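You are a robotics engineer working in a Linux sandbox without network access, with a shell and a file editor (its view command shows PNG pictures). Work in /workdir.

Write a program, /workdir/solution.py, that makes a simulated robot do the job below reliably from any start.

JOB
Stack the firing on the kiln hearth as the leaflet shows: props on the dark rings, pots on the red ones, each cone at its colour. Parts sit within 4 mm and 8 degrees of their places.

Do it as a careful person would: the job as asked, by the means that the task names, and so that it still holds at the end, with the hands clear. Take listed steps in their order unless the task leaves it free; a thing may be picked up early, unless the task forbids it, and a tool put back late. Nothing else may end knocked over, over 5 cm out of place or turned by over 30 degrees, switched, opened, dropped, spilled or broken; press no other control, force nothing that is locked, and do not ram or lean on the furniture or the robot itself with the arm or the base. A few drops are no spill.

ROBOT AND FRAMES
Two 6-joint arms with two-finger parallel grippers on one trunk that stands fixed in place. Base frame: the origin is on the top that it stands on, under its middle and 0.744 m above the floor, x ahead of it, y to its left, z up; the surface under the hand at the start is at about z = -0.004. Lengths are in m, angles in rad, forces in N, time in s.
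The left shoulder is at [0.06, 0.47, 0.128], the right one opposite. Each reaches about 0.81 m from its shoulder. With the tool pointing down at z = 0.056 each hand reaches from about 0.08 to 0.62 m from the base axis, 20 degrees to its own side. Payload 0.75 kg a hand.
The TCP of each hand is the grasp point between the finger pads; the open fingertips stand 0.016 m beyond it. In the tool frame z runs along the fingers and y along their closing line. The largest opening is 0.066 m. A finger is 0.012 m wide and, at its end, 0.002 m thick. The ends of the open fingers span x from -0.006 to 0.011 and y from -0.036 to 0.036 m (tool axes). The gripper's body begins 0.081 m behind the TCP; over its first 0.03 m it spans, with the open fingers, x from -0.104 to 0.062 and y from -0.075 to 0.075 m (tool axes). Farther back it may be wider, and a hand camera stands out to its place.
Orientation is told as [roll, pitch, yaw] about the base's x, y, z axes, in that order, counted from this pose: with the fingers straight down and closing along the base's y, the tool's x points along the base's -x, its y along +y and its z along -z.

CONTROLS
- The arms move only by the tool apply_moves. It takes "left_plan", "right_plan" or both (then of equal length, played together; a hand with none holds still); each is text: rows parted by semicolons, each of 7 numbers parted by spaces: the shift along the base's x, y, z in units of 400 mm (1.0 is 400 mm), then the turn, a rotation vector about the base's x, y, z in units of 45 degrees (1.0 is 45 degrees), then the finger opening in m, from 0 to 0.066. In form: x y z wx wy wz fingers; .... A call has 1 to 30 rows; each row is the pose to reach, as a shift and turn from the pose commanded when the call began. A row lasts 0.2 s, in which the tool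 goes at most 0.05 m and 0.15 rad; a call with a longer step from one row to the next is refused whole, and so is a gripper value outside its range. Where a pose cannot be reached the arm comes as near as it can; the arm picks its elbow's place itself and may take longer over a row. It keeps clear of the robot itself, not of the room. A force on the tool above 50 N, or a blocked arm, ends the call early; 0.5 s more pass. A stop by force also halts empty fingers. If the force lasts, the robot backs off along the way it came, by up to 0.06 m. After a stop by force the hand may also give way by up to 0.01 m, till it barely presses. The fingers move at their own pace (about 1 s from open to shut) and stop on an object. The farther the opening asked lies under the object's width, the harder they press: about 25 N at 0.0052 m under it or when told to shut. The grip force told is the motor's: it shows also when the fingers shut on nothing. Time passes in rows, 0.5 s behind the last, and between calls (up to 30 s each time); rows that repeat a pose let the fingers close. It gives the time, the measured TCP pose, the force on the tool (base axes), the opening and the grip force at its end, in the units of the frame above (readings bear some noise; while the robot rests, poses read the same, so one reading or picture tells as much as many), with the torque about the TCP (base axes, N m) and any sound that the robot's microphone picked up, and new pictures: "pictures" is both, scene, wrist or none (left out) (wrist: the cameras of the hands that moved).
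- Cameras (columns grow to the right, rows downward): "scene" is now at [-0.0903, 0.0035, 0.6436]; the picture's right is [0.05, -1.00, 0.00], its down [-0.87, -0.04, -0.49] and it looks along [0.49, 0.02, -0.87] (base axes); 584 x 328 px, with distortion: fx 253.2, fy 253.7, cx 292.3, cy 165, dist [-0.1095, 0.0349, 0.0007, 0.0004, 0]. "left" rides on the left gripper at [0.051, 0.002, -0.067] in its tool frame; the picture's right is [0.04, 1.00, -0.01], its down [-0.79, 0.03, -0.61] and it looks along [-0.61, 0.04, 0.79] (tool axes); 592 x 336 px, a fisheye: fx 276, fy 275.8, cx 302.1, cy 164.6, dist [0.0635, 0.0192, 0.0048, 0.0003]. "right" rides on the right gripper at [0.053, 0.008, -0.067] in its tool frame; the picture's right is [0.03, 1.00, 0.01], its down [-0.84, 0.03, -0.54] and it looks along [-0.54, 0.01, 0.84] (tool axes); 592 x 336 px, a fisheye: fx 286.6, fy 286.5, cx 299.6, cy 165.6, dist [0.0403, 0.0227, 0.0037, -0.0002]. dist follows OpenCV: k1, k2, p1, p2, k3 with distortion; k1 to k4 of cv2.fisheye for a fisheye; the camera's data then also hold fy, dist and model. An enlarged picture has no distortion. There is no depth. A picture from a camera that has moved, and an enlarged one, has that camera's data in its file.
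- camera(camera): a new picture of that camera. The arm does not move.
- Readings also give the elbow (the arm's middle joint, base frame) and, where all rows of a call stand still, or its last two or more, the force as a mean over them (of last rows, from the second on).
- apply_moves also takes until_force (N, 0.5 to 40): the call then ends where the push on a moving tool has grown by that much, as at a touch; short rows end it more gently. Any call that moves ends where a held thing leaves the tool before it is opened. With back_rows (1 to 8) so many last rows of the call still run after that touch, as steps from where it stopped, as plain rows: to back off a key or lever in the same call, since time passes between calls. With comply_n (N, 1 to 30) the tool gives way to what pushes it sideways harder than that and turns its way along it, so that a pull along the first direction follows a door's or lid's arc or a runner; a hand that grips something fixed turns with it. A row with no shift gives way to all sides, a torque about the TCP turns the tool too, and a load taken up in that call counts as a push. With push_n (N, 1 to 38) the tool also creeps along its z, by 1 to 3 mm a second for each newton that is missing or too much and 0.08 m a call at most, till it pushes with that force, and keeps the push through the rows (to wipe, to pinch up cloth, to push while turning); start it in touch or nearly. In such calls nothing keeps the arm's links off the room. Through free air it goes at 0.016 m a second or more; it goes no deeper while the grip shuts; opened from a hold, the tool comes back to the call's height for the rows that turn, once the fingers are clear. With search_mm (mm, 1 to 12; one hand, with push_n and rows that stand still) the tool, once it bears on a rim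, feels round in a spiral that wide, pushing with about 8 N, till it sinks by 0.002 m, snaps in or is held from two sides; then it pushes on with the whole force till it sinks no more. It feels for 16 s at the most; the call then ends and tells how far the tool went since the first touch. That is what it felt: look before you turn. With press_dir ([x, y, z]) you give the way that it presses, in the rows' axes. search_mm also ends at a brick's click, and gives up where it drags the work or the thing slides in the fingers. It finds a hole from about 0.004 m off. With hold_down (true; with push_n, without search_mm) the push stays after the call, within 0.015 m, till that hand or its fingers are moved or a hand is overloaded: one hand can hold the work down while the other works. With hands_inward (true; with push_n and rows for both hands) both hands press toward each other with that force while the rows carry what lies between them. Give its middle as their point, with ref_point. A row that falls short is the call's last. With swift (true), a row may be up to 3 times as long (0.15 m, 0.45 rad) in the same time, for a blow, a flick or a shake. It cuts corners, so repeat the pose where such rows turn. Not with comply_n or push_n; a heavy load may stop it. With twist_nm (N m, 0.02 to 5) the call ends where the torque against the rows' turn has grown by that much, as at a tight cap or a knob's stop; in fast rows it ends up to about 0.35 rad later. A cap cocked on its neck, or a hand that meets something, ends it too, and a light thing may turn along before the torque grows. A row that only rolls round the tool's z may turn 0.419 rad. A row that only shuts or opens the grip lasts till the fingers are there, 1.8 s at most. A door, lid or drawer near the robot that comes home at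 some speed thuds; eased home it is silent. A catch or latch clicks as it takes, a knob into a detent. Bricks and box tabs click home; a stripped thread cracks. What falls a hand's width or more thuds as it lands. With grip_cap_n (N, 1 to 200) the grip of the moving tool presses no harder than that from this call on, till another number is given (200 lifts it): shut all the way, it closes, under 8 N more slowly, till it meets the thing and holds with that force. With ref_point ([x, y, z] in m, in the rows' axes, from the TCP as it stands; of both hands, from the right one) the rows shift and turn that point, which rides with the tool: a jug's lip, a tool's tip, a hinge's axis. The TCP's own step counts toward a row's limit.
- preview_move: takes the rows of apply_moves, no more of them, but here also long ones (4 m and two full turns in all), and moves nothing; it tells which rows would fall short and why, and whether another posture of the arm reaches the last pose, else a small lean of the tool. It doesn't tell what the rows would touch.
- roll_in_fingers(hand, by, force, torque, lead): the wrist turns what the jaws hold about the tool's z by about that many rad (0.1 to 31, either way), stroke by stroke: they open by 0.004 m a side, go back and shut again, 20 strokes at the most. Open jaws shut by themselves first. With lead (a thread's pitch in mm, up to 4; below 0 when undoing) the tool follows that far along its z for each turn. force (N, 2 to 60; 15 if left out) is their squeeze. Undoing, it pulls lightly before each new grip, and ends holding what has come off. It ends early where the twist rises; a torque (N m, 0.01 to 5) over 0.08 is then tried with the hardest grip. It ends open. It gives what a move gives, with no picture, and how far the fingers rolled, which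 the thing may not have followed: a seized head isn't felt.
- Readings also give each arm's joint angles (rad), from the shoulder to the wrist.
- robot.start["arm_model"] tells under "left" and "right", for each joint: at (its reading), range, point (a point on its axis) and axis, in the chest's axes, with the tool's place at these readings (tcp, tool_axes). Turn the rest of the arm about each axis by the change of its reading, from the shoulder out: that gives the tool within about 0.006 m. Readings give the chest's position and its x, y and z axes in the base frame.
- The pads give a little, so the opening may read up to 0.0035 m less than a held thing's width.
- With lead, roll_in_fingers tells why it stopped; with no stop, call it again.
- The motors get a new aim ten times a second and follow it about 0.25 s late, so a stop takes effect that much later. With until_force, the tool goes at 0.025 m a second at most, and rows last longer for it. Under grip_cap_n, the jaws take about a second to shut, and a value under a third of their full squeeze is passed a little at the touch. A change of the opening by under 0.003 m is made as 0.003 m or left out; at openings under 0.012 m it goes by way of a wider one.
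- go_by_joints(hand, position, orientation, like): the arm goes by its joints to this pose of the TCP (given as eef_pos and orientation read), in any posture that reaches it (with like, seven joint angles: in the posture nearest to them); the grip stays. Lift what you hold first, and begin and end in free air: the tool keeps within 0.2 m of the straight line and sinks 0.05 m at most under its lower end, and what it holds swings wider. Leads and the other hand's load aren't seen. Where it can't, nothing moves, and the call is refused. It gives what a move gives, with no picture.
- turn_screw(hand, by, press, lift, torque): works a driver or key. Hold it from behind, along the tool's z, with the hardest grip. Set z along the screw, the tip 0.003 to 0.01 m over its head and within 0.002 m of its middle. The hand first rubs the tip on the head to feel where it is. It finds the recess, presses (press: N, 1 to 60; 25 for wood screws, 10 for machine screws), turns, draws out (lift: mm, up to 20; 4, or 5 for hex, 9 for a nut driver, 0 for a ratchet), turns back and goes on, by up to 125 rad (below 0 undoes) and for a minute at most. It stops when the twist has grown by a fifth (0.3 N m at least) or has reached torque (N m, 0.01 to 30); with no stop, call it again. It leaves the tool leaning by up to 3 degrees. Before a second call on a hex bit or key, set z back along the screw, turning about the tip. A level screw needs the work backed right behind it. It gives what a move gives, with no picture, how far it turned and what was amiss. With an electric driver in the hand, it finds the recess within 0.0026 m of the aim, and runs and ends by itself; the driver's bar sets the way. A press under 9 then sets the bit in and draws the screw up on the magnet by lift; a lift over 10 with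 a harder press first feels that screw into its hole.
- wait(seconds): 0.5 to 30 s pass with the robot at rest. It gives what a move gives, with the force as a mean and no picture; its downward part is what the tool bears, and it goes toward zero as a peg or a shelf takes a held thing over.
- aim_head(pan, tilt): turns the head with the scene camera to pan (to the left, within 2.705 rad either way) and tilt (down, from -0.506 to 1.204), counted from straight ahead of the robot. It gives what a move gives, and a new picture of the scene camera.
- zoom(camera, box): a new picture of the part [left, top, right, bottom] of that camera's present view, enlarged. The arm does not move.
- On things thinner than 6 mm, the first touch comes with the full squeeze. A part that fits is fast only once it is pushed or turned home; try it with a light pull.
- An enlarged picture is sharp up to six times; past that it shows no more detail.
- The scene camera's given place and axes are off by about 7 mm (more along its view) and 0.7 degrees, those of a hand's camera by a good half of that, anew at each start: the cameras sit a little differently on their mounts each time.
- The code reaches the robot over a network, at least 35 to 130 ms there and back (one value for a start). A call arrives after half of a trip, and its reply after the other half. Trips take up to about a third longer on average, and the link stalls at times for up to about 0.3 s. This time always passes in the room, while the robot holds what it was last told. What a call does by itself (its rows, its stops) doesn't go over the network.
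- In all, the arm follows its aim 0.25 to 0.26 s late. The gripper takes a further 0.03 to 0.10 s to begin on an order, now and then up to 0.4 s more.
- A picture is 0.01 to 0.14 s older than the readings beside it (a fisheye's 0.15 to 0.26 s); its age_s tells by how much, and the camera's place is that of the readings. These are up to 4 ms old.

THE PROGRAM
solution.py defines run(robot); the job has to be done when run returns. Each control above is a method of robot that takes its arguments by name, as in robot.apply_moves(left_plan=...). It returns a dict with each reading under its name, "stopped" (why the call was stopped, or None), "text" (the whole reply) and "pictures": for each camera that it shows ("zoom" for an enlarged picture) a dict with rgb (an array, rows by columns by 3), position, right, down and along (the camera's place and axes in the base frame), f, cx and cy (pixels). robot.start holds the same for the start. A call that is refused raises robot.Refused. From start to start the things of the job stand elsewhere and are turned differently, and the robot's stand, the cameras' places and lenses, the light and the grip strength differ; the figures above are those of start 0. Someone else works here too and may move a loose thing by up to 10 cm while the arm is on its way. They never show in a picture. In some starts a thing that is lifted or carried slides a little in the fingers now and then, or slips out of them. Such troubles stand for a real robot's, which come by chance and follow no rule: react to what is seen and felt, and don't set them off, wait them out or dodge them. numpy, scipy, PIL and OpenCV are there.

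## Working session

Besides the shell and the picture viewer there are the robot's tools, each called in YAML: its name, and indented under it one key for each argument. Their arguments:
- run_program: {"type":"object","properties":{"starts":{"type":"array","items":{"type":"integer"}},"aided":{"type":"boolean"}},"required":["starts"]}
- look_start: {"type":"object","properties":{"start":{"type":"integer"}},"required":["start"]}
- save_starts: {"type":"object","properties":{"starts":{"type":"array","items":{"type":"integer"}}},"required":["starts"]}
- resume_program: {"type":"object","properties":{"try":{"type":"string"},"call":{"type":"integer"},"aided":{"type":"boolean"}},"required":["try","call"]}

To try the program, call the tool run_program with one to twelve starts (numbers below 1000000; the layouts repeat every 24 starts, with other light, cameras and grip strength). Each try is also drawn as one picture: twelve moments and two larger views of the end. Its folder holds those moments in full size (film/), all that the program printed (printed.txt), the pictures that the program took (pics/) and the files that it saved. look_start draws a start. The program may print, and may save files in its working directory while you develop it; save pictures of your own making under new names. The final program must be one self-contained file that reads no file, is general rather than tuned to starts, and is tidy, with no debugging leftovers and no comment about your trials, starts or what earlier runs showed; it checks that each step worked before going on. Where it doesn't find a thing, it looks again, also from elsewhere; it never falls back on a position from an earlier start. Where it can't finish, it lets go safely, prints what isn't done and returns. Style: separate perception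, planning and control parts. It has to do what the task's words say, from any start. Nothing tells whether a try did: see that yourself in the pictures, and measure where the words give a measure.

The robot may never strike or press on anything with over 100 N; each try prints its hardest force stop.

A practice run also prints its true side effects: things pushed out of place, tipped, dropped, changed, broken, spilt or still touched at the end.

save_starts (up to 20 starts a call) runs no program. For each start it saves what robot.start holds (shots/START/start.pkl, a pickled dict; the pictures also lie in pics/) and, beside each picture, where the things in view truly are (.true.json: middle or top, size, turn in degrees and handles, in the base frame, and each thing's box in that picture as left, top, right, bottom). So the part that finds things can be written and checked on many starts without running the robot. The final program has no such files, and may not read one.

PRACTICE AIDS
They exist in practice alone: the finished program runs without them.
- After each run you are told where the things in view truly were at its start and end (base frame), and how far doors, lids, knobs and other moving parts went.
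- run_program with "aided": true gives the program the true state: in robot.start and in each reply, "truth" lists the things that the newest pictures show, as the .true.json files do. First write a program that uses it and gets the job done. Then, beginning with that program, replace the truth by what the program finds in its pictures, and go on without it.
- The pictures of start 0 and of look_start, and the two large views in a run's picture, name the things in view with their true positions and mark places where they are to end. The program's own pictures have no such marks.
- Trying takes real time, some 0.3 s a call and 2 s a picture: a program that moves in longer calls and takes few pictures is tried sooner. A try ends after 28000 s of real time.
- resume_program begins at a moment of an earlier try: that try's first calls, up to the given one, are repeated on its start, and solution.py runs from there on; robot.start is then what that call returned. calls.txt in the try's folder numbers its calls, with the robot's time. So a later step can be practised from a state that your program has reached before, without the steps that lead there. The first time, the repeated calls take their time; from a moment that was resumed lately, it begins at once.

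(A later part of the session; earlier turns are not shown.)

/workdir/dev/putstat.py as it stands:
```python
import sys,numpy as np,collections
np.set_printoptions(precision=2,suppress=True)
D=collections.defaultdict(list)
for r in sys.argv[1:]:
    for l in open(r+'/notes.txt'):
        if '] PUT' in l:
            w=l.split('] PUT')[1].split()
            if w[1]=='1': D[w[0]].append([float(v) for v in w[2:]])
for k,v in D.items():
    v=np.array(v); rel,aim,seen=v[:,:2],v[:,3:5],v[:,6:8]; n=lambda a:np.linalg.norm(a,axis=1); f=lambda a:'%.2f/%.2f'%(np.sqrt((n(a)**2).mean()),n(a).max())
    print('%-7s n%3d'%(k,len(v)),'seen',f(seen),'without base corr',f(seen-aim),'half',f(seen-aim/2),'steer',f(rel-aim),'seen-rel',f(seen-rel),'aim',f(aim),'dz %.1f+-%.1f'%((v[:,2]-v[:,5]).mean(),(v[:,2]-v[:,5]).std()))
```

run_program:
  starts: [152,171,240,241,242,244,245,246,247,249,250,251]
  aided: true

```text
start 152: the program ran to its end; ended at 1259 s after 793 calls; force stops 0; side effects: none; picture: runs/034_start152/film.png
truly, at the start (base frame, m): short prop middle [0.225, 0.037, 0.018], turned -102.0 degrees; short prop middle [0.099, 0.062, 0.018], turned 50.0 degrees; short prop middle [0.113, 0.015, 0.018], turned 88.0 degrees; tall prop middle [0.188, -0.168, 0.025], turned 33.0 degrees; tall prop middle [0.249, -0.166, 0.025], turned -125.0 degrees; tall prop middle [0.221, -0.251, 0.025], turned -144.0 degrees; beige kiln shelf middle [0.423, 0.279, 0.012], turned -85.0 degrees; grey kiln shelf middle [0.259, 0.282, 0.012], turned -98.0 degrees; tasting cup middle [0.47, -0.374, 0.013], turned -12.0 degrees; tasting cup middle [0.343, -0.321, 0.013], turned -4.0 degrees; tasting cup middle [0.29, -0.441, 0.013], turned 165.0 degrees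; tasting cup middle [0.416, -0.494, 0.013], turned 63.0 degrees; bud vase middle [0.378, -0.376, 0.021], turned -169.0 degrees; bud vase middle [0.428, -0.293, 0.021], turned -70.0 degrees; salt jar middle [0.253, -0.061, 0.012], turned -85.0 degrees; salt jar lid middle [0.161, -0.338, 0.007], turned -123.0 degrees
truly, at the end (base frame, m): short prop middle [0.381, -0.155, 0.06], turned -130.0 degrees; short prop middle [0.335, 0.043, 0.06], turned 149.0 degrees; tall prop middle [0.336, 0.042, 0.125], turned -63.0 degrees; tall prop middle [0.383, -0.155, 0.125], turned -158.0 degrees; beige kiln shelf middle [0.381, -0.055, 0.089], turned -89.0 degrees; grey kiln shelf middle [0.38, -0.056, 0.161], turned -89.0 degrees; tasting cup middle [0.344, -0.021, 0.056], turned -64.0 degrees; tasting cup middle [0.413, -0.019, 0.056], turned 65.0 degrees; tasting cup middle [0.416, -0.092, 0.056], turned -142.0 degrees; tasting cup middle [0.345, -0.093, 0.056], turned -160.0 degrees; bud vase middle [0.379, 0.006, 0.12], turned -167.0 degrees; bud vase middle [0.382, -0.116, 0.12], turned -10.0 degrees; salt jar middle [0.381, -0.128, 0.184], turned -85.0 degrees; salt jar lid middle [0.381, -0.128, 0.209], turned 21.0 degrees; cone plaque middle [0.378, 0.022, 0.172], turned -88.0 degrees; yellow cone middle [0.345, 0.02, 0.202], turned -88.0 degrees
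The firing is stacked.
calls 793 cpu 108

start 171: the program ran to its end; ended at 1240 s after 788 calls; force stops 0; side effects: none; picture: runs/034_start171/film.png
truly, at the start (base frame, m): short prop middle [0.128, -0.113, 0.015], turned 52.0 degrees; short prop middle [0.193, 0.076, 0.015], turned -155.0 degrees; short prop middle [0.167, -0.031, 0.015], turned -67.0 degrees; tall prop middle [0.243, -0.05, 0.022], turned -127.0 degrees; tall prop middle [0.141, 0.101, 0.022], turned 117.0 degrees; tall prop middle [0.26, -0.198, 0.022], turned -124.0 degrees; beige kiln shelf middle [0.245, 0.298, 0.007], turned -90.0 degrees; grey kiln shelf middle [0.424, 0.276, 0.006], turned -101.0 degrees; tasting cup middle [0.413, -0.205, 0.011], turned 0.0 degrees; tasting cup middle [0.112, -0.332, 0.011], turned 71.0 degrees; tasting cup middle [0.417, -0.269, 0.011], turned -15.0 degrees; tasting cup middle [0.298, -0.435, 0.011], turned -119.0 degrees; bud vase middle [0.502, -0.304, 0.018], turned -90.0 degrees; bud vase middle [0.254, 0.01, 0.018], turned -1.0 degrees; salt jar middle [0.309, -0.273, 0.01], turned -95.0 degrees; salt jar lid middle [0.502, -0.181, 0.004], turned 60.0 degrees
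truly, at the end (base frame, m): short prop middle [0.382, -0.106, 0.056], turned 107.0 degrees; short prop middle [0.36, 0.089, 0.056], turned 177.0 degrees; short prop middle [0.442, 0.08, 0.056], turned -87.0 degrees; tall prop middle [0.443, 0.08, 0.118], turned -96.0 degrees; tall prop middle [0.361, 0.089, 0.118], turned 133.0 degrees; tall prop middle [0.382, -0.106, 0.118], turned -131.0 degrees; beige kiln shelf middle [0.392, -0.01, 0.083], turned -96.0 degrees; grey kiln shelf middle [0.394, -0.011, 0.153], turned -96.0 degrees; tasting cup middle [0.422, -0.049, 0.051], turned -36.0 degrees; tasting cup middle [0.429, 0.021, 0.051], turned -78.0 degrees; tasting cup middle [0.354, -0.043, 0.051], turned 38.0 degrees; tasting cup middle [0.363, 0.028, 0.051], turned -109.0 degrees; bud vase middle [0.386, -0.068, 0.114], turned -36.0 degrees; bud vase middle [0.399, 0.05, 0.114], turned 69.0 degrees; salt jar middle [0.387, -0.081, 0.175], turned -130.0 degrees; salt jar lid middle [0.387, -0.081, 0.199], turned 16.0 degrees
The firing is stacked.
calls 788 cpu 107

start 240: the program ran to its end; ended at 1364 s after 866 calls; force stops 0; side effects: none; picture: runs/034_start240/film.png
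truly, at the start (base frame, m): short prop middle [0.198, 0.061, 0.02], turned 98.0 degrees; short prop middle [0.236, 0.036, 0.02], turned -59.0 degrees; short prop middle [0.118, 0.022, 0.02], turned -133.0 degrees; tall prop middle [0.442, -0.166, 0.028], turned -154.0 degrees; tall prop middle [0.474, -0.128, 0.028], turned -32.0 degrees; tall prop middle [0.099, -0.026, 0.028], turned -21.0 degrees; beige kiln shelf middle [0.278, 0.381, 0.014], turned -83.0 degrees; grey kiln shelf middle [0.434, 0.373, 0.014], turned -83.0 degrees; tasting cup middle [0.503, -0.066, 0.015], turned 156.0 degrees; tasting cup middle [0.534, -0.202, 0.015], turned 167.0 degrees; tasting cup middle [0.068, -0.137, 0.015], turned 74.0 degrees; tasting cup middle [0.25, -0.086, 0.015], turned 20.0 degrees; bud vase middle [0.157, 0.332, 0.023], turned -69.0 degrees; bud vase middle [0.503, -0.336, 0.023], turned -155.0 degrees; salt jar middle [0.355, -0.283, 0.014], turned 102.0 degrees; salt jar lid middle [0.294, -0.169, 0.009], turned 72.0 degrees
truly, at the end (base frame, m): short prop middle [0.407, 0.17, 0.063], turned 85.0 degrees; short prop middle [0.321, 0.167, 0.063], turned 26.0 degrees; short prop middle [0.372, -0.03, 0.063], turned -42.0 degrees; tall prop middle [0.321, 0.168, 0.128], turned -172.0 degrees; tall prop middle [0.37, -0.032, 0.128], turned -23.0 degrees; beige kiln shelf middle [0.368, 0.069, 0.092], turned -88.0 degrees; grey kiln shelf middle [0.368, 0.069, 0.165], turned -88.0 degrees; tasting cup middle [0.334, 0.03, 0.058], turned 136.0 degrees; tasting cup middle [0.404, 0.033, 0.058], turned 148.0 degrees; tasting cup middle [0.331, 0.104, 0.058], turned -13.0 degrees; tasting cup middle [0.401, 0.108, 0.058], turned -31.0 degrees; bud vase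 middle [0.365, 0.13, 0.124], turned -94.0 degrees; bud vase middle [0.37, 0.008, 0.123], turned 68.0 degrees; salt jar middle [0.371, -0.004, 0.188], turned 67.0 degrees; salt jar lid middle [0.371, -0.005, 0.213], turned 6.0 degrees; cone plaque middle [0.364, 0.146, 0.176], turned -88.0 degrees
The firing is stacked.
calls 866 cpu 104

start 241: the program ran to its end; ended at 1220 s after 771 calls; force stops 0; side effects: none; picture: runs/034_start241/film.png
truly, at the start (base frame, m): short prop middle [0.163, -0.06, 0.017], turned -41.0 degrees; short prop middle [0.169, 0.047, 0.017], turned -108.0 degrees; short prop middle [0.139, 0.166, 0.017], turned -28.0 degrees; tall prop middle [0.083, 0.029, 0.026], turned 152.0 degrees; tall prop middle [0.196, 0.093, 0.026], turned -48.0 degrees; tall prop middle [0.17, -0.13, 0.026], turned -74.0 degrees; beige kiln shelf middle [0.262, 0.384, 0.009], turned -100.0 degrees; grey kiln shelf middle [0.422, 0.336, 0.009], turned -95.0 degrees; tasting cup middle [0.157, -0.198, 0.012], turned -59.0 degrees; tasting cup middle [0.163, -0.279, 0.012], turned 70.0 degrees; tasting cup middle [0.51, -0.384, 0.012], turned -108.0 degrees; tasting cup middle [0.332, -0.432, 0.012], turned 69.0 degrees; bud vase middle [0.305, -0.185, 0.021], turned 26.0 degrees; bud vase middle [0.571, -0.274, 0.021], turned 130.0 degrees; salt jar middle [-0.026, -0.195, 0.011], turned -30.0 degrees; salt jar lid middle [0.385, -0.244, 0.005], turned 172.0 degrees
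truly, at the end (base frame, m): short prop middle [0.334, -0.089, 0.064], turned -64.0 degrees; short prop middle [0.296, 0.13, 0.064], turned -42.0 degrees; short prop middle [0.389, 0.126, 0.064], turned 9.0 degrees; tall prop middle [0.388, 0.126, 0.135], turned -156.0 degrees; tall prop middle [0.295, 0.13, 0.135], turned -71.0 degrees; tall prop middle [0.335, -0.088, 0.134], turned -97.0 degrees; beige kiln shelf middle [0.339, 0.02, 0.095], turned -92.0 degrees; grey kiln shelf middle [0.338, 0.021, 0.174], turned -92.0 degrees; tasting cup middle [0.299, -0.018, 0.059], turned -1.0 degrees; tasting cup middle [0.3, 0.061, 0.059], turned -141.0 degrees; tasting cup middle [0.379, 0.059, 0.059], turned -109.0 degrees; tasting cup middle [0.376, -0.021, 0.059], turned 98.0 degrees; bud vase middle [0.337, -0.047, 0.13], turned -20.0 degrees; bud vase middle [0.342, 0.087, 0.13], turned 137.0 degrees; salt jar middle [0.337, -0.059, 0.199], turned -96.0 degrees; salt jar lid middle [0.337, -0.059, 0.226], turned 171.0 degrees
Setback: the cone holder is not where it was.
The firing is stacked.
calls 771 cpu 118

start 242: the program ran to its end; ended at 1323 s after 875 calls; force stops 0; side effects: none; picture: runs/034_start242/film.png
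truly, at the start (base frame, m): short prop middle [0.24, 0.099, 0.024], turned -144.0 degrees; short prop middle [0.144, 0.046, 0.024], turned 81.0 degrees; short prop middle [0.311, -0.228, 0.024], turned -108.0 degrees; tall prop middle [0.214, 0.159, 0.032], turned 14.0 degrees; tall prop middle [0.169, 0.301, 0.032], turned 80.0 degrees; tall prop middle [0.517, -0.074, 0.032], turned -142.0 degrees; beige kiln shelf middle [0.502, 0.331, 0.017], turned 95.0 degrees; grey kiln shelf middle [0.316, 0.4, 0.017], turned 89.0 degrees; tasting cup middle [0.338, -0.313, 0.019], turned -74.0 degrees; tasting cup middle [0.402, -0.192, 0.019], turned 145.0 degrees; tasting cup middle [0.094, -0.239, 0.019], turned 109.0 degrees; tasting cup middle [0.521, 0.003, 0.019], turned 54.0 degrees; bud vase middle [0.487, -0.324, 0.027], turned 21.0 degrees; bud vase middle [0.402, -0.414, 0.027], turned -140.0 degrees; salt jar middle [0.346, -0.381, 0.018], turned -102.0 degrees; salt jar lid middle [0.184, -0.039, 0.012], turned -88.0 degrees
truly, at the end (base frame, m): short prop middle [0.433, 0.131, 0.07], turned -141.0 degrees; short prop middle [0.34, 0.135, 0.07], turned 63.0 degrees; short prop middle [0.373, -0.081, 0.07], turned -75.0 degrees; tall prop middle [0.435, 0.13, 0.14], turned 33.0 degrees; tall prop middle [0.341, 0.137, 0.14], turned 92.0 degrees; tall prop middle [0.375, -0.081, 0.14], turned 169.0 degrees; beige kiln shelf middle [0.381, 0.026, 0.101], turned -93.0 degrees; grey kiln shelf middle [0.38, 0.026, 0.179], turned -94.0 degrees; tasting cup middle [0.421, 0.064, 0.065], turned 43.0 degrees; tasting cup middle [0.416, -0.016, 0.065], turned 156.0 degrees; tasting cup middle [0.339, -0.012, 0.065], turned -180.0 degrees; tasting cup middle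 [0.345, 0.069, 0.065], turned 50.0 degrees; bud vase middle [0.385, 0.092, 0.135], turned 159.0 degrees; bud vase middle [0.377, -0.04, 0.135], turned 123.0 degrees; salt jar middle [0.374, -0.052, 0.204], turned -2.0 degrees; salt jar lid middle [0.373, -0.052, 0.231], turned -46.0 degrees
The firing is stacked.
calls 875 cpu 100

start 244: the program ran to its end; ended at 1101 s after 705 calls; force stops 0; side effects: none; picture: runs/034_start244/film.png
truly, at the start (base frame, m): short prop middle [0.091, 0.08, 0.02], turned -175.0 degrees; short prop middle [0.195, 0.034, 0.02], turned -29.0 degrees; short prop middle [0.077, 0.181, 0.02], turned 180.0 degrees; tall prop middle [0.142, 0.173, 0.028], turned 152.0 degrees; tall prop middle [0.468, 0.027, 0.028], turned 3.0 degrees; tall prop middle [0.373, -0.187, 0.028], turned -56.0 degrees; beige kiln shelf middle [0.257, 0.454, 0.015], turned -98.0 degrees; grey kiln shelf middle [0.423, 0.39, 0.015], turned -110.0 degrees; tasting cup middle [0.518, -0.239, 0.016], turned -109.0 degrees; tasting cup middle [0.371, -0.333, 0.016], turned -178.0 degrees; tasting cup middle [0.217, -0.191, 0.016], turned 5.0 degrees; tasting cup middle [0.265, -0.298, 0.016], turned 11.0 degrees; bud vase middle [0.163, -0.203, 0.024], turned 92.0 degrees; bud vase middle [0.352, -0.228, 0.024], turned 113.0 degrees; salt jar middle [0.273, -0.404, 0.015], turned -130.0 degrees; salt jar lid middle [0.094, 0.009, 0.009], turned 164.0 degrees
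truly, at the end (base frame, m): short prop middle [0.341, -0.015, 0.063], turned -79.0 degrees; short prop middle [0.313, 0.188, 0.063], turned 160.0 degrees; tall prop middle [0.313, 0.188, 0.129], turned 178.0 degrees; tall prop middle [0.399, 0.18, 0.129], turned 65.0 degrees; tall prop middle [0.34, -0.016, 0.129], turned -61.0 degrees; beige kiln shelf middle [0.347, 0.085, 0.092], turned -95.0 degrees; grey kiln shelf middle [0.348, 0.084, 0.166], turned -95.0 degrees; tasting cup middle [0.387, 0.118, 0.059], turned -13.0 degrees; tasting cup middle [0.31, 0.051, 0.059], turned -10.0 degrees; tasting cup middle [0.381, 0.044, 0.059], turned -147.0 degrees; tasting cup middle [0.317, 0.124, 0.059], turned -127.0 degrees; bud vase middle [0.353, 0.146, 0.124], turned -122.0 degrees; bud vase middle [0.343, 0.023, 0.124], turned -24.0 degrees; salt jar middle [0.344, 0.011, 0.189], turned 8.0 degrees; salt jar lid middle [0.343, 0.012, 0.214], turned -89.0 degrees; cone plaque middle [0.354, 0.162, 0.177], turned -95.0 degrees
The firing is stacked.
calls 705 cpu 83

start 245: the program ran to its end; ended at 1129 s after 756 calls; force stops 0; side effects: none; picture: runs/034_start245/film.png
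truly, at the start (base frame, m): short prop middle [0.237, -0.11, 0.015], turned 113.0 degrees; short prop middle [0.147, 0.172, 0.015], turned -38.0 degrees; short prop middle [0.257, 0.199, 0.015], turned 14.0 degrees; tall prop middle [0.225, 0.113, 0.023], turned -113.0 degrees; tall prop middle [0.223, -0.003, 0.023], turned -93.0 degrees; tall prop middle [0.4, -0.201, 0.023], turned -54.0 degrees; beige kiln shelf middle [0.421, 0.354, 0.01], turned 79.0 degrees; grey kiln shelf middle [0.245, 0.41, 0.01], turned 92.0 degrees; tasting cup middle [0.326, -0.229, 0.01], turned -72.0 degrees; tasting cup middle [0.175, -0.027, 0.01], turned -148.0 degrees; tasting cup middle [0.438, -0.319, 0.01], turned 24.0 degrees; tasting cup middle [0.484, -0.378, 0.01], turned -12.0 degrees; bud vase middle [0.577, -0.424, 0.018], turned 94.0 degrees; bud vase middle [0.627, -0.277, 0.018], turned -131.0 degrees; salt jar middle [0.215, -0.457, 0.009], turned 109.0 degrees; salt jar lid middle [0.5, -0.001, 0.004], turned -169.0 degrees
truly, at the end (base frame, m): short prop middle [0.364, -0.065, 0.057], turned 135.0 degrees; short prop middle [0.321, 0.13, 0.057], turned -17.0 degrees; short prop middle [0.405, 0.131, 0.057], turned 29.0 degrees; tall prop middle [0.405, 0.13, 0.121], turned -128.0 degrees; tall prop middle [0.321, 0.131, 0.121], turned -116.0 degrees; tall prop middle [0.364, -0.066, 0.121], turned -47.0 degrees; beige kiln shelf middle [0.363, 0.032, 0.085], turned -90.0 degrees; grey kiln shelf middle [0.364, 0.032, 0.157], turned -90.0 degrees; tasting cup middle [0.329, 0.069, 0.053], turned -93.0 degrees; tasting cup middle [0.398, 0.069, 0.053], turned 129.0 degrees; tasting cup middle [0.329, -0.004, 0.053], turned 1.0 degrees; tasting cup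 middle [0.398, -0.004, 0.053], turned 70.0 degrees; bud vase middle [0.364, -0.028, 0.117], turned 60.0 degrees; bud vase middle [0.365, 0.093, 0.117], turned -27.0 degrees; salt jar middle [0.363, -0.038, 0.18], turned 26.0 degrees; salt jar lid middle [0.362, -0.039, 0.204], turned -177.0 degrees
Setback: the cup is not where it was.
The firing is stacked.
calls 756 cpu 219

start 246: the program ran to its end; ended at 1244 s after 786 calls; force stops 0; side effects: none; picture: runs/034_start246/film.png
truly, at the start (base frame, m): short prop middle [0.113, 0.15, 0.021], turned -171.0 degrees; short prop middle [0.209, 0.181, 0.021], turned -41.0 degrees; short prop middle [0.111, 0.204, 0.021], turned 63.0 degrees; tall prop middle [0.178, 0.051, 0.029], turned -158.0 degrees; tall prop middle [0.184, -0.095, 0.029], turned 5.0 degrees; tall prop middle [0.205, 0.015, 0.029], turned -10.0 degrees; beige kiln shelf middle [0.259, 0.459, 0.013], turned -114.0 degrees; grey kiln shelf middle [0.432, 0.414, 0.012], turned -104.0 degrees; tasting cup middle [0.419, -0.32, 0.016], turned 27.0 degrees; tasting cup middle [0.368, -0.272, 0.016], turned -131.0 degrees; tasting cup middle [0.322, -0.129, 0.016], turned 118.0 degrees; tasting cup middle [0.133, -0.216, 0.016], turned -65.0 degrees; bud vase middle [0.147, -0.34, 0.024], turned -25.0 degrees; bud vase middle [0.356, -0.337, 0.024], turned 63.0 degrees; salt jar middle [0.298, -0.374, 0.015], turned -113.0 degrees; salt jar lid middle [0.482, -0.092, 0.009], turned 151.0 degrees
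truly, at the end (base frame, m): short prop middle [0.314, 0.193, 0.066], turned -146.0 degrees; short prop middle [0.404, 0.188, 0.066], turned -22.0 degrees; short prop middle [0.347, -0.018, 0.066], turned 60.0 degrees; tall prop middle [0.406, 0.188, 0.135], turned -139.0 degrees; tall prop middle [0.347, -0.02, 0.134], turned -6.0 degrees; tall prop middle [0.314, 0.194, 0.135], turned -29.0 degrees; beige kiln shelf middle [0.354, 0.086, 0.096], turned -94.0 degrees; grey kiln shelf middle [0.353, 0.086, 0.173], turned -94.0 degrees; tasting cup middle [0.387, 0.044, 0.061], turned -105.0 degrees; tasting cup middle [0.318, 0.128, 0.061], turned 0.0 degrees; tasting cup middle [0.392, 0.121, 0.061], turned 78.0 degrees; tasting cup middle [0.313, 0.049, 0.061], turned 89.0 degrees; bud vase middle [0.349, 0.022, 0.13], turned -178.0 degrees; bud vase middle [0.357, 0.15, 0.13], turned -120.0 degrees; salt jar middle [0.349, 0.01, 0.197], turned -147.0 degrees; salt jar lid middle [0.349, 0.01, 0.223], turned 117.0 degrees
The firing is stacked.
calls 786 cpu 118

start 247: the program ran to its end; ended at 1144 s after 725 calls; force stops 0; side effects: none; picture: runs/034_start247/film.png
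truly, at the start (base frame, m): short prop middle [0.253, 0.03, 0.017], turned 114.0 degrees; short prop middle [0.167, 0.084, 0.017], turned 31.0 degrees; short prop middle [0.11, 0.216, 0.017], turned 77.0 degrees; tall prop middle [0.608, -0.182, 0.025], turned 141.0 degrees; tall prop middle [0.468, -0.085, 0.025], turned -6.0 degrees; tall prop middle [0.12, 0.112, 0.025], turned -120.0 degrees; beige kiln shelf middle [0.249, 0.421, 0.011], turned -80.0 degrees; grey kiln shelf middle [0.394, 0.477, 0.011], turned -70.0 degrees; tasting cup middle [0.203, 0.184, 0.013], turned 105.0 degrees; tasting cup middle [0.467, -0.348, 0.013], turned -101.0 degrees; tasting cup middle [0.371, -0.24, 0.013], turned 46.0 degrees; tasting cup middle [0.267, -0.152, 0.013], turned -63.0 degrees; bud vase middle [0.212, -0.346, 0.02], turned 19.0 degrees; bud vase middle [0.088, -0.014, 0.02], turned -122.0 degrees; salt jar middle [0.391, -0.121, 0.012], turned 144.0 degrees; salt jar lid middle [0.503, -0.237, 0.006], turned -80.0 degrees
truly, at the end (base frame, m): short prop middle [0.392, 0.034, 0.058], turned 121.0 degrees; short prop middle [0.305, 0.208, 0.058], turned 15.0 degrees; tall prop middle [0.392, 0.033, 0.121], turned 171.0 degrees; tall prop middle [0.304, 0.206, 0.121], turned -58.0 degrees; tall prop middle [0.384, 0.228, 0.121], turned -67.0 degrees; beige kiln shelf middle [0.368, 0.125, 0.086], turned -75.0 degrees; grey kiln shelf middle [0.368, 0.126, 0.156], turned -76.0 degrees; tasting cup middle [0.392, 0.169, 0.054], turned -121.0 degrees; tasting cup middle [0.326, 0.152, 0.054], turned 33.0 degrees; tasting cup middle [0.344, 0.083, 0.054], turned -66.0 degrees; tasting cup middle [0.41, 0.1, 0.054], turned -107.0 degrees; bud vase middle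 [0.383, 0.068, 0.116], turned -86.0 degrees; bud vase middle [0.353, 0.182, 0.116], turned -168.0 degrees; salt jar middle [0.386, 0.058, 0.178], turned -157.0 degrees; salt jar lid middle [0.385, 0.057, 0.202], turned -111.0 degrees; cone plaque middle [0.348, 0.197, 0.167], turned -75.0 degrees
The firing is stacked.
calls 725 cpu 111

start 249: the program ran to its end; ended at 1132 s after 726 calls; force stops 0; side effects: none; picture: runs/034_start249/film.png
truly, at the start (base frame, m): short prop middle [0.229, 0.105, 0.026], turned -70.0 degrees; short prop middle [0.174, 0.134, 0.026], turned -34.0 degrees; short prop middle [0.184, -0.019, 0.026], turned -106.0 degrees; tall prop middle [0.145, 0.082, 0.034], turned 41.0 degrees; tall prop middle [0.196, 0.186, 0.034], turned -83.0 degrees; tall prop middle [0.469, -0.305, 0.034], turned 119.0 degrees; beige kiln shelf middle [0.267, 0.366, 0.019], turned -92.0 degrees; grey kiln shelf middle [0.422, 0.354, 0.019], turned -88.0 degrees; tasting cup middle [0.415, -0.378, 0.021], turned -92.0 degrees; tasting cup middle [0.268, -0.17, 0.021], turned -115.0 degrees; tasting cup middle [0.172, -0.298, 0.021], turned 134.0 degrees; tasting cup middle [0.564, -0.312, 0.021], turned -28.0 degrees; bud vase middle [0.525, -0.444, 0.029], turned 88.0 degrees; bud vase middle [0.097, -0.228, 0.029], turned 32.0 degrees; salt jar middle [0.377, -0.192, 0.02], turned -106.0 degrees; salt jar lid middle [0.609, -0.184, 0.014], turned 151.0 degrees
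truly, at the end (base frame, m): short prop middle [0.427, 0.148, 0.071], turned -79.0 degrees; short prop middle [0.335, 0.153, 0.071], turned 38.0 degrees; short prop middle [0.37, -0.062, 0.071], turned -123.0 degrees; tall prop middle [0.428, 0.149, 0.141], turned 69.0 degrees; tall prop middle [0.336, 0.154, 0.141], turned -70.0 degrees; tall prop middle [0.371, -0.061, 0.141], turned 139.0 degrees; beige kiln shelf middle [0.376, 0.044, 0.102], turned -93.0 degrees; grey kiln shelf middle [0.376, 0.044, 0.18], turned -93.0 degrees; tasting cup middle [0.412, 0.002, 0.066], turned -71.0 degrees; tasting cup middle [0.341, 0.087, 0.066], turned 160.0 degrees; tasting cup middle [0.336, 0.006, 0.066], turned -117.0 degrees; tasting cup middle [0.415, 0.082, 0.066], turned -58.0 degrees; bud vase middle [0.373, -0.022, 0.136], turned -151.0 degrees; salt jar middle [0.372, -0.032, 0.205], turned 175.0 degrees; salt jar lid middle [0.372, -0.033, 0.231], turned 179.0 degrees; cone plaque middle [0.38, 0.126, 0.192], turned -93.0 degrees
The firing is stacked.
calls 726 cpu 108

start 250: the program ran to its end; ended at 1053 s after 679 calls; force stops 0; side effects: none; picture: runs/034_start250/film.png
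truly, at the start (base frame, m): short prop middle [0.178, 0.059, 0.017], turned 76.0 degrees; short prop middle [0.171, -0.007, 0.017], turned -68.0 degrees; short prop middle [0.518, -0.135, 0.017], turned -172.0 degrees; tall prop middle [0.233, 0.191, 0.025], turned 34.0 degrees; tall prop middle [0.105, -0.029, 0.025], turned 3.0 degrees; tall prop middle [0.209, 0.107, 0.025], turned -24.0 degrees; beige kiln shelf middle [0.289, 0.434, 0.009], turned -87.0 degrees; grey kiln shelf middle [0.438, 0.444, 0.009], turned -86.0 degrees; tasting cup middle [0.177, -0.261, 0.012], turned -117.0 degrees; tasting cup middle [0.605, -0.24, 0.012], turned -35.0 degrees; tasting cup middle [0.294, -0.174, 0.012], turned 72.0 degrees; tasting cup middle [0.424, -0.095, 0.012], turned -154.0 degrees; bud vase middle [0.296, -0.363, 0.02], turned 151.0 degrees; bud vase middle [0.508, -0.079, 0.02], turned -131.0 degrees; salt jar middle [0.259, -0.305, 0.011], turned 56.0 degrees; salt jar lid middle [0.454, -0.211, 0.005], turned -80.0 degrees
truly, at the end (base frame, m): short prop middle [0.324, 0.208, 0.063], turned 155.0 degrees; short prop middle [0.39, -0.003, 0.063], turned 131.0 degrees; tall prop middle [0.324, 0.211, 0.134], turned 9.0 degrees; tall prop middle [0.418, 0.217, 0.134], turned 3.0 degrees; beige kiln shelf middle [0.38, 0.105, 0.094], turned -86.0 degrees; grey kiln shelf middle [0.378, 0.106, 0.174], turned -85.0 degrees; tasting cup middle [0.42, 0.067, 0.058], turned 60.0 degrees; tasting cup middle [0.339, 0.143, 0.058], turned -23.0 degrees; tasting cup middle [0.415, 0.149, 0.058], turned 159.0 degrees; tasting cup middle [0.345, 0.061, 0.058], turned 142.0 degrees; bud vase middle [0.375, 0.172, 0.129], turned 117.0 degrees; bud vase middle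 [0.385, 0.038, 0.129], turned -113.0 degrees; salt jar middle [0.387, 0.027, 0.199], turned 172.0 degrees; salt jar lid middle [0.387, 0.025, 0.226], turned 5.0 degrees; cone plaque middle [0.372, 0.19, 0.186], turned -85.0 degrees; yellow cone middle [0.336, 0.187, 0.219], turned -85.0 degrees
The firing is stacked.
calls 679 cpu 84

start 251: the program ran to its end; ended at 1128 s after 728 calls; force stops 0; side effects: none; picture: runs/034_start251/film.png
truly, at the start (base frame, m): short prop middle [0.165, -0.364, 0.017], turned 5.0 degrees; short prop middle [0.035, -0.079, 0.017], turned -165.0 degrees; short prop middle [0.23, 0.199, 0.017], turned 116.0 degrees; tall prop middle [0.231, 0.023, 0.025], turned 30.0 degrees; tall prop middle [0.134, 0.178, 0.025], turned 140.0 degrees; tall prop middle [0.433, -0.195, 0.025], turned -79.0 degrees; beige kiln shelf middle [0.314, 0.409, 0.009], turned -96.0 degrees; grey kiln shelf middle [0.501, 0.409, 0.01], turned -100.0 degrees; tasting cup middle [0.114, -0.227, 0.012], turned 49.0 degrees; tasting cup middle [0.557, -0.269, 0.012], turned 157.0 degrees; tasting cup middle [0.348, -0.208, 0.012], turned -122.0 degrees; tasting cup middle [0.484, -0.262, 0.012], turned -84.0 degrees; bud vase middle [0.473, -0.332, 0.02], turned 61.0 degrees; bud vase middle [0.336, -0.418, 0.02], turned -82.0 degrees; salt jar middle [0.317, -0.322, 0.011], turned -125.0 degrees; salt jar lid middle [0.226, -0.255, 0.006], turned -7.0 degrees
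truly, at the end (base frame, m): short prop middle [0.369, -0.045, 0.06], turned 119.0 degrees; short prop middle [0.335, 0.159, 0.06], turned 155.0 degrees; short prop middle [0.422, 0.155, 0.06], turned 134.0 degrees; tall prop middle [0.334, 0.159, 0.126], turned 12.0 degrees; tall prop middle [0.42, 0.155, 0.126], turned 175.0 degrees; tall prop middle [0.371, -0.043, 0.126], turned -66.0 degrees; beige kiln shelf middle [0.374, 0.057, 0.089], turned -92.0 degrees; grey kiln shelf middle [0.374, 0.057, 0.163], turned -93.0 degrees; tasting cup middle [0.408, 0.019, 0.056], turned 29.0 degrees; tasting cup middle [0.341, 0.095, 0.056], turned -147.0 degrees; tasting cup middle [0.412, 0.094, 0.056], turned -50.0 degrees; tasting cup middle [0.337, 0.02, 0.056], turned -48.0 degrees; bud vase middle [0.377, 0.119, 0.122], turned -165.0 degrees; bud vase middle [0.371, -0.005, 0.122], turned 171.0 degrees; salt jar middle [0.372, -0.017, 0.186], turned -172.0 degrees; salt jar lid middle [0.372, -0.018, 0.211], turned -70.0 degrees
The firing is stacked.
calls 728 cpu 111
```

```bash
cd /workdir && ls && ls runs | tail -5 && python3 dev/putstat.py runs/034_* 2>&1 | tail -40
```

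```text
build.py
dev
ed.py
last.sh
mont.py
n.sh
pics
runs
shots
solution.py
src
src_bak_024
start0
tr.sh
034_start246
034_start247
034_start249
034_start250
034_start251
prop    n 72 seen 1.11/2.74 without base corr 1.35/2.61 half 1.18/2.67 steer 0.72/1.48 seen-rel 1.15/2.18 aim 0.71/1.81 dz 0.1+-0.6
cup     n 48 seen 1.03/2.33 without base corr 1.10/2.08 half 1.04/2.17 steer 0.81/1.58 seen-rel 0.77/1.64 aim 0.47/1.12 dz 0.2+-0.5
shelf   n 25 seen 1.19/2.64 without base corr 1.23/2.64 half 1.20/2.64 steer 0.61/1.33 seen-rel 1.16/2.08 aim 0.35/1.04 dz 0.8+-0.6
vase    n 26 seen 1.40/5.33 without base corr 1.52/5.60 half 1.44/5.47 steer 0.77/1.36 seen-rel 1.45/5.08 aim 0.54/1.03 dz 0.4+-0.9
jar     n 13 seen 0.97/1.58 without base corr 0.97/2.12 half 0.80/1.74 steer 0.66/1.21 seen-rel 0.96/1.35 aim 1.10/1.71 dz 0.0+-0.6
holder  n 13 seen 1.26/1.68 without base corr 1.20/1.87 half 1.12/1.60 steer 0.88/1.33 seen-rel 0.67/1.18 aim 0.99/1.60 dz 0.7+-0.7
lid     n 13 seen 2.21/7.32 without base corr 2.52/8.32 half 2.33/7.82 steer 0.63/1.09 seen-rel 2.44/8.37 aim 0.87/1.49 dz -0.1+-0.4
cone    n 38 seen 1.01/5.08 without base corr 1.03/4.99 half 1.00/5.04 steer 0.52/1.01 seen-rel 1.02/5.46 aim 0.42/0.86 dz 0.6+-0.6
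```

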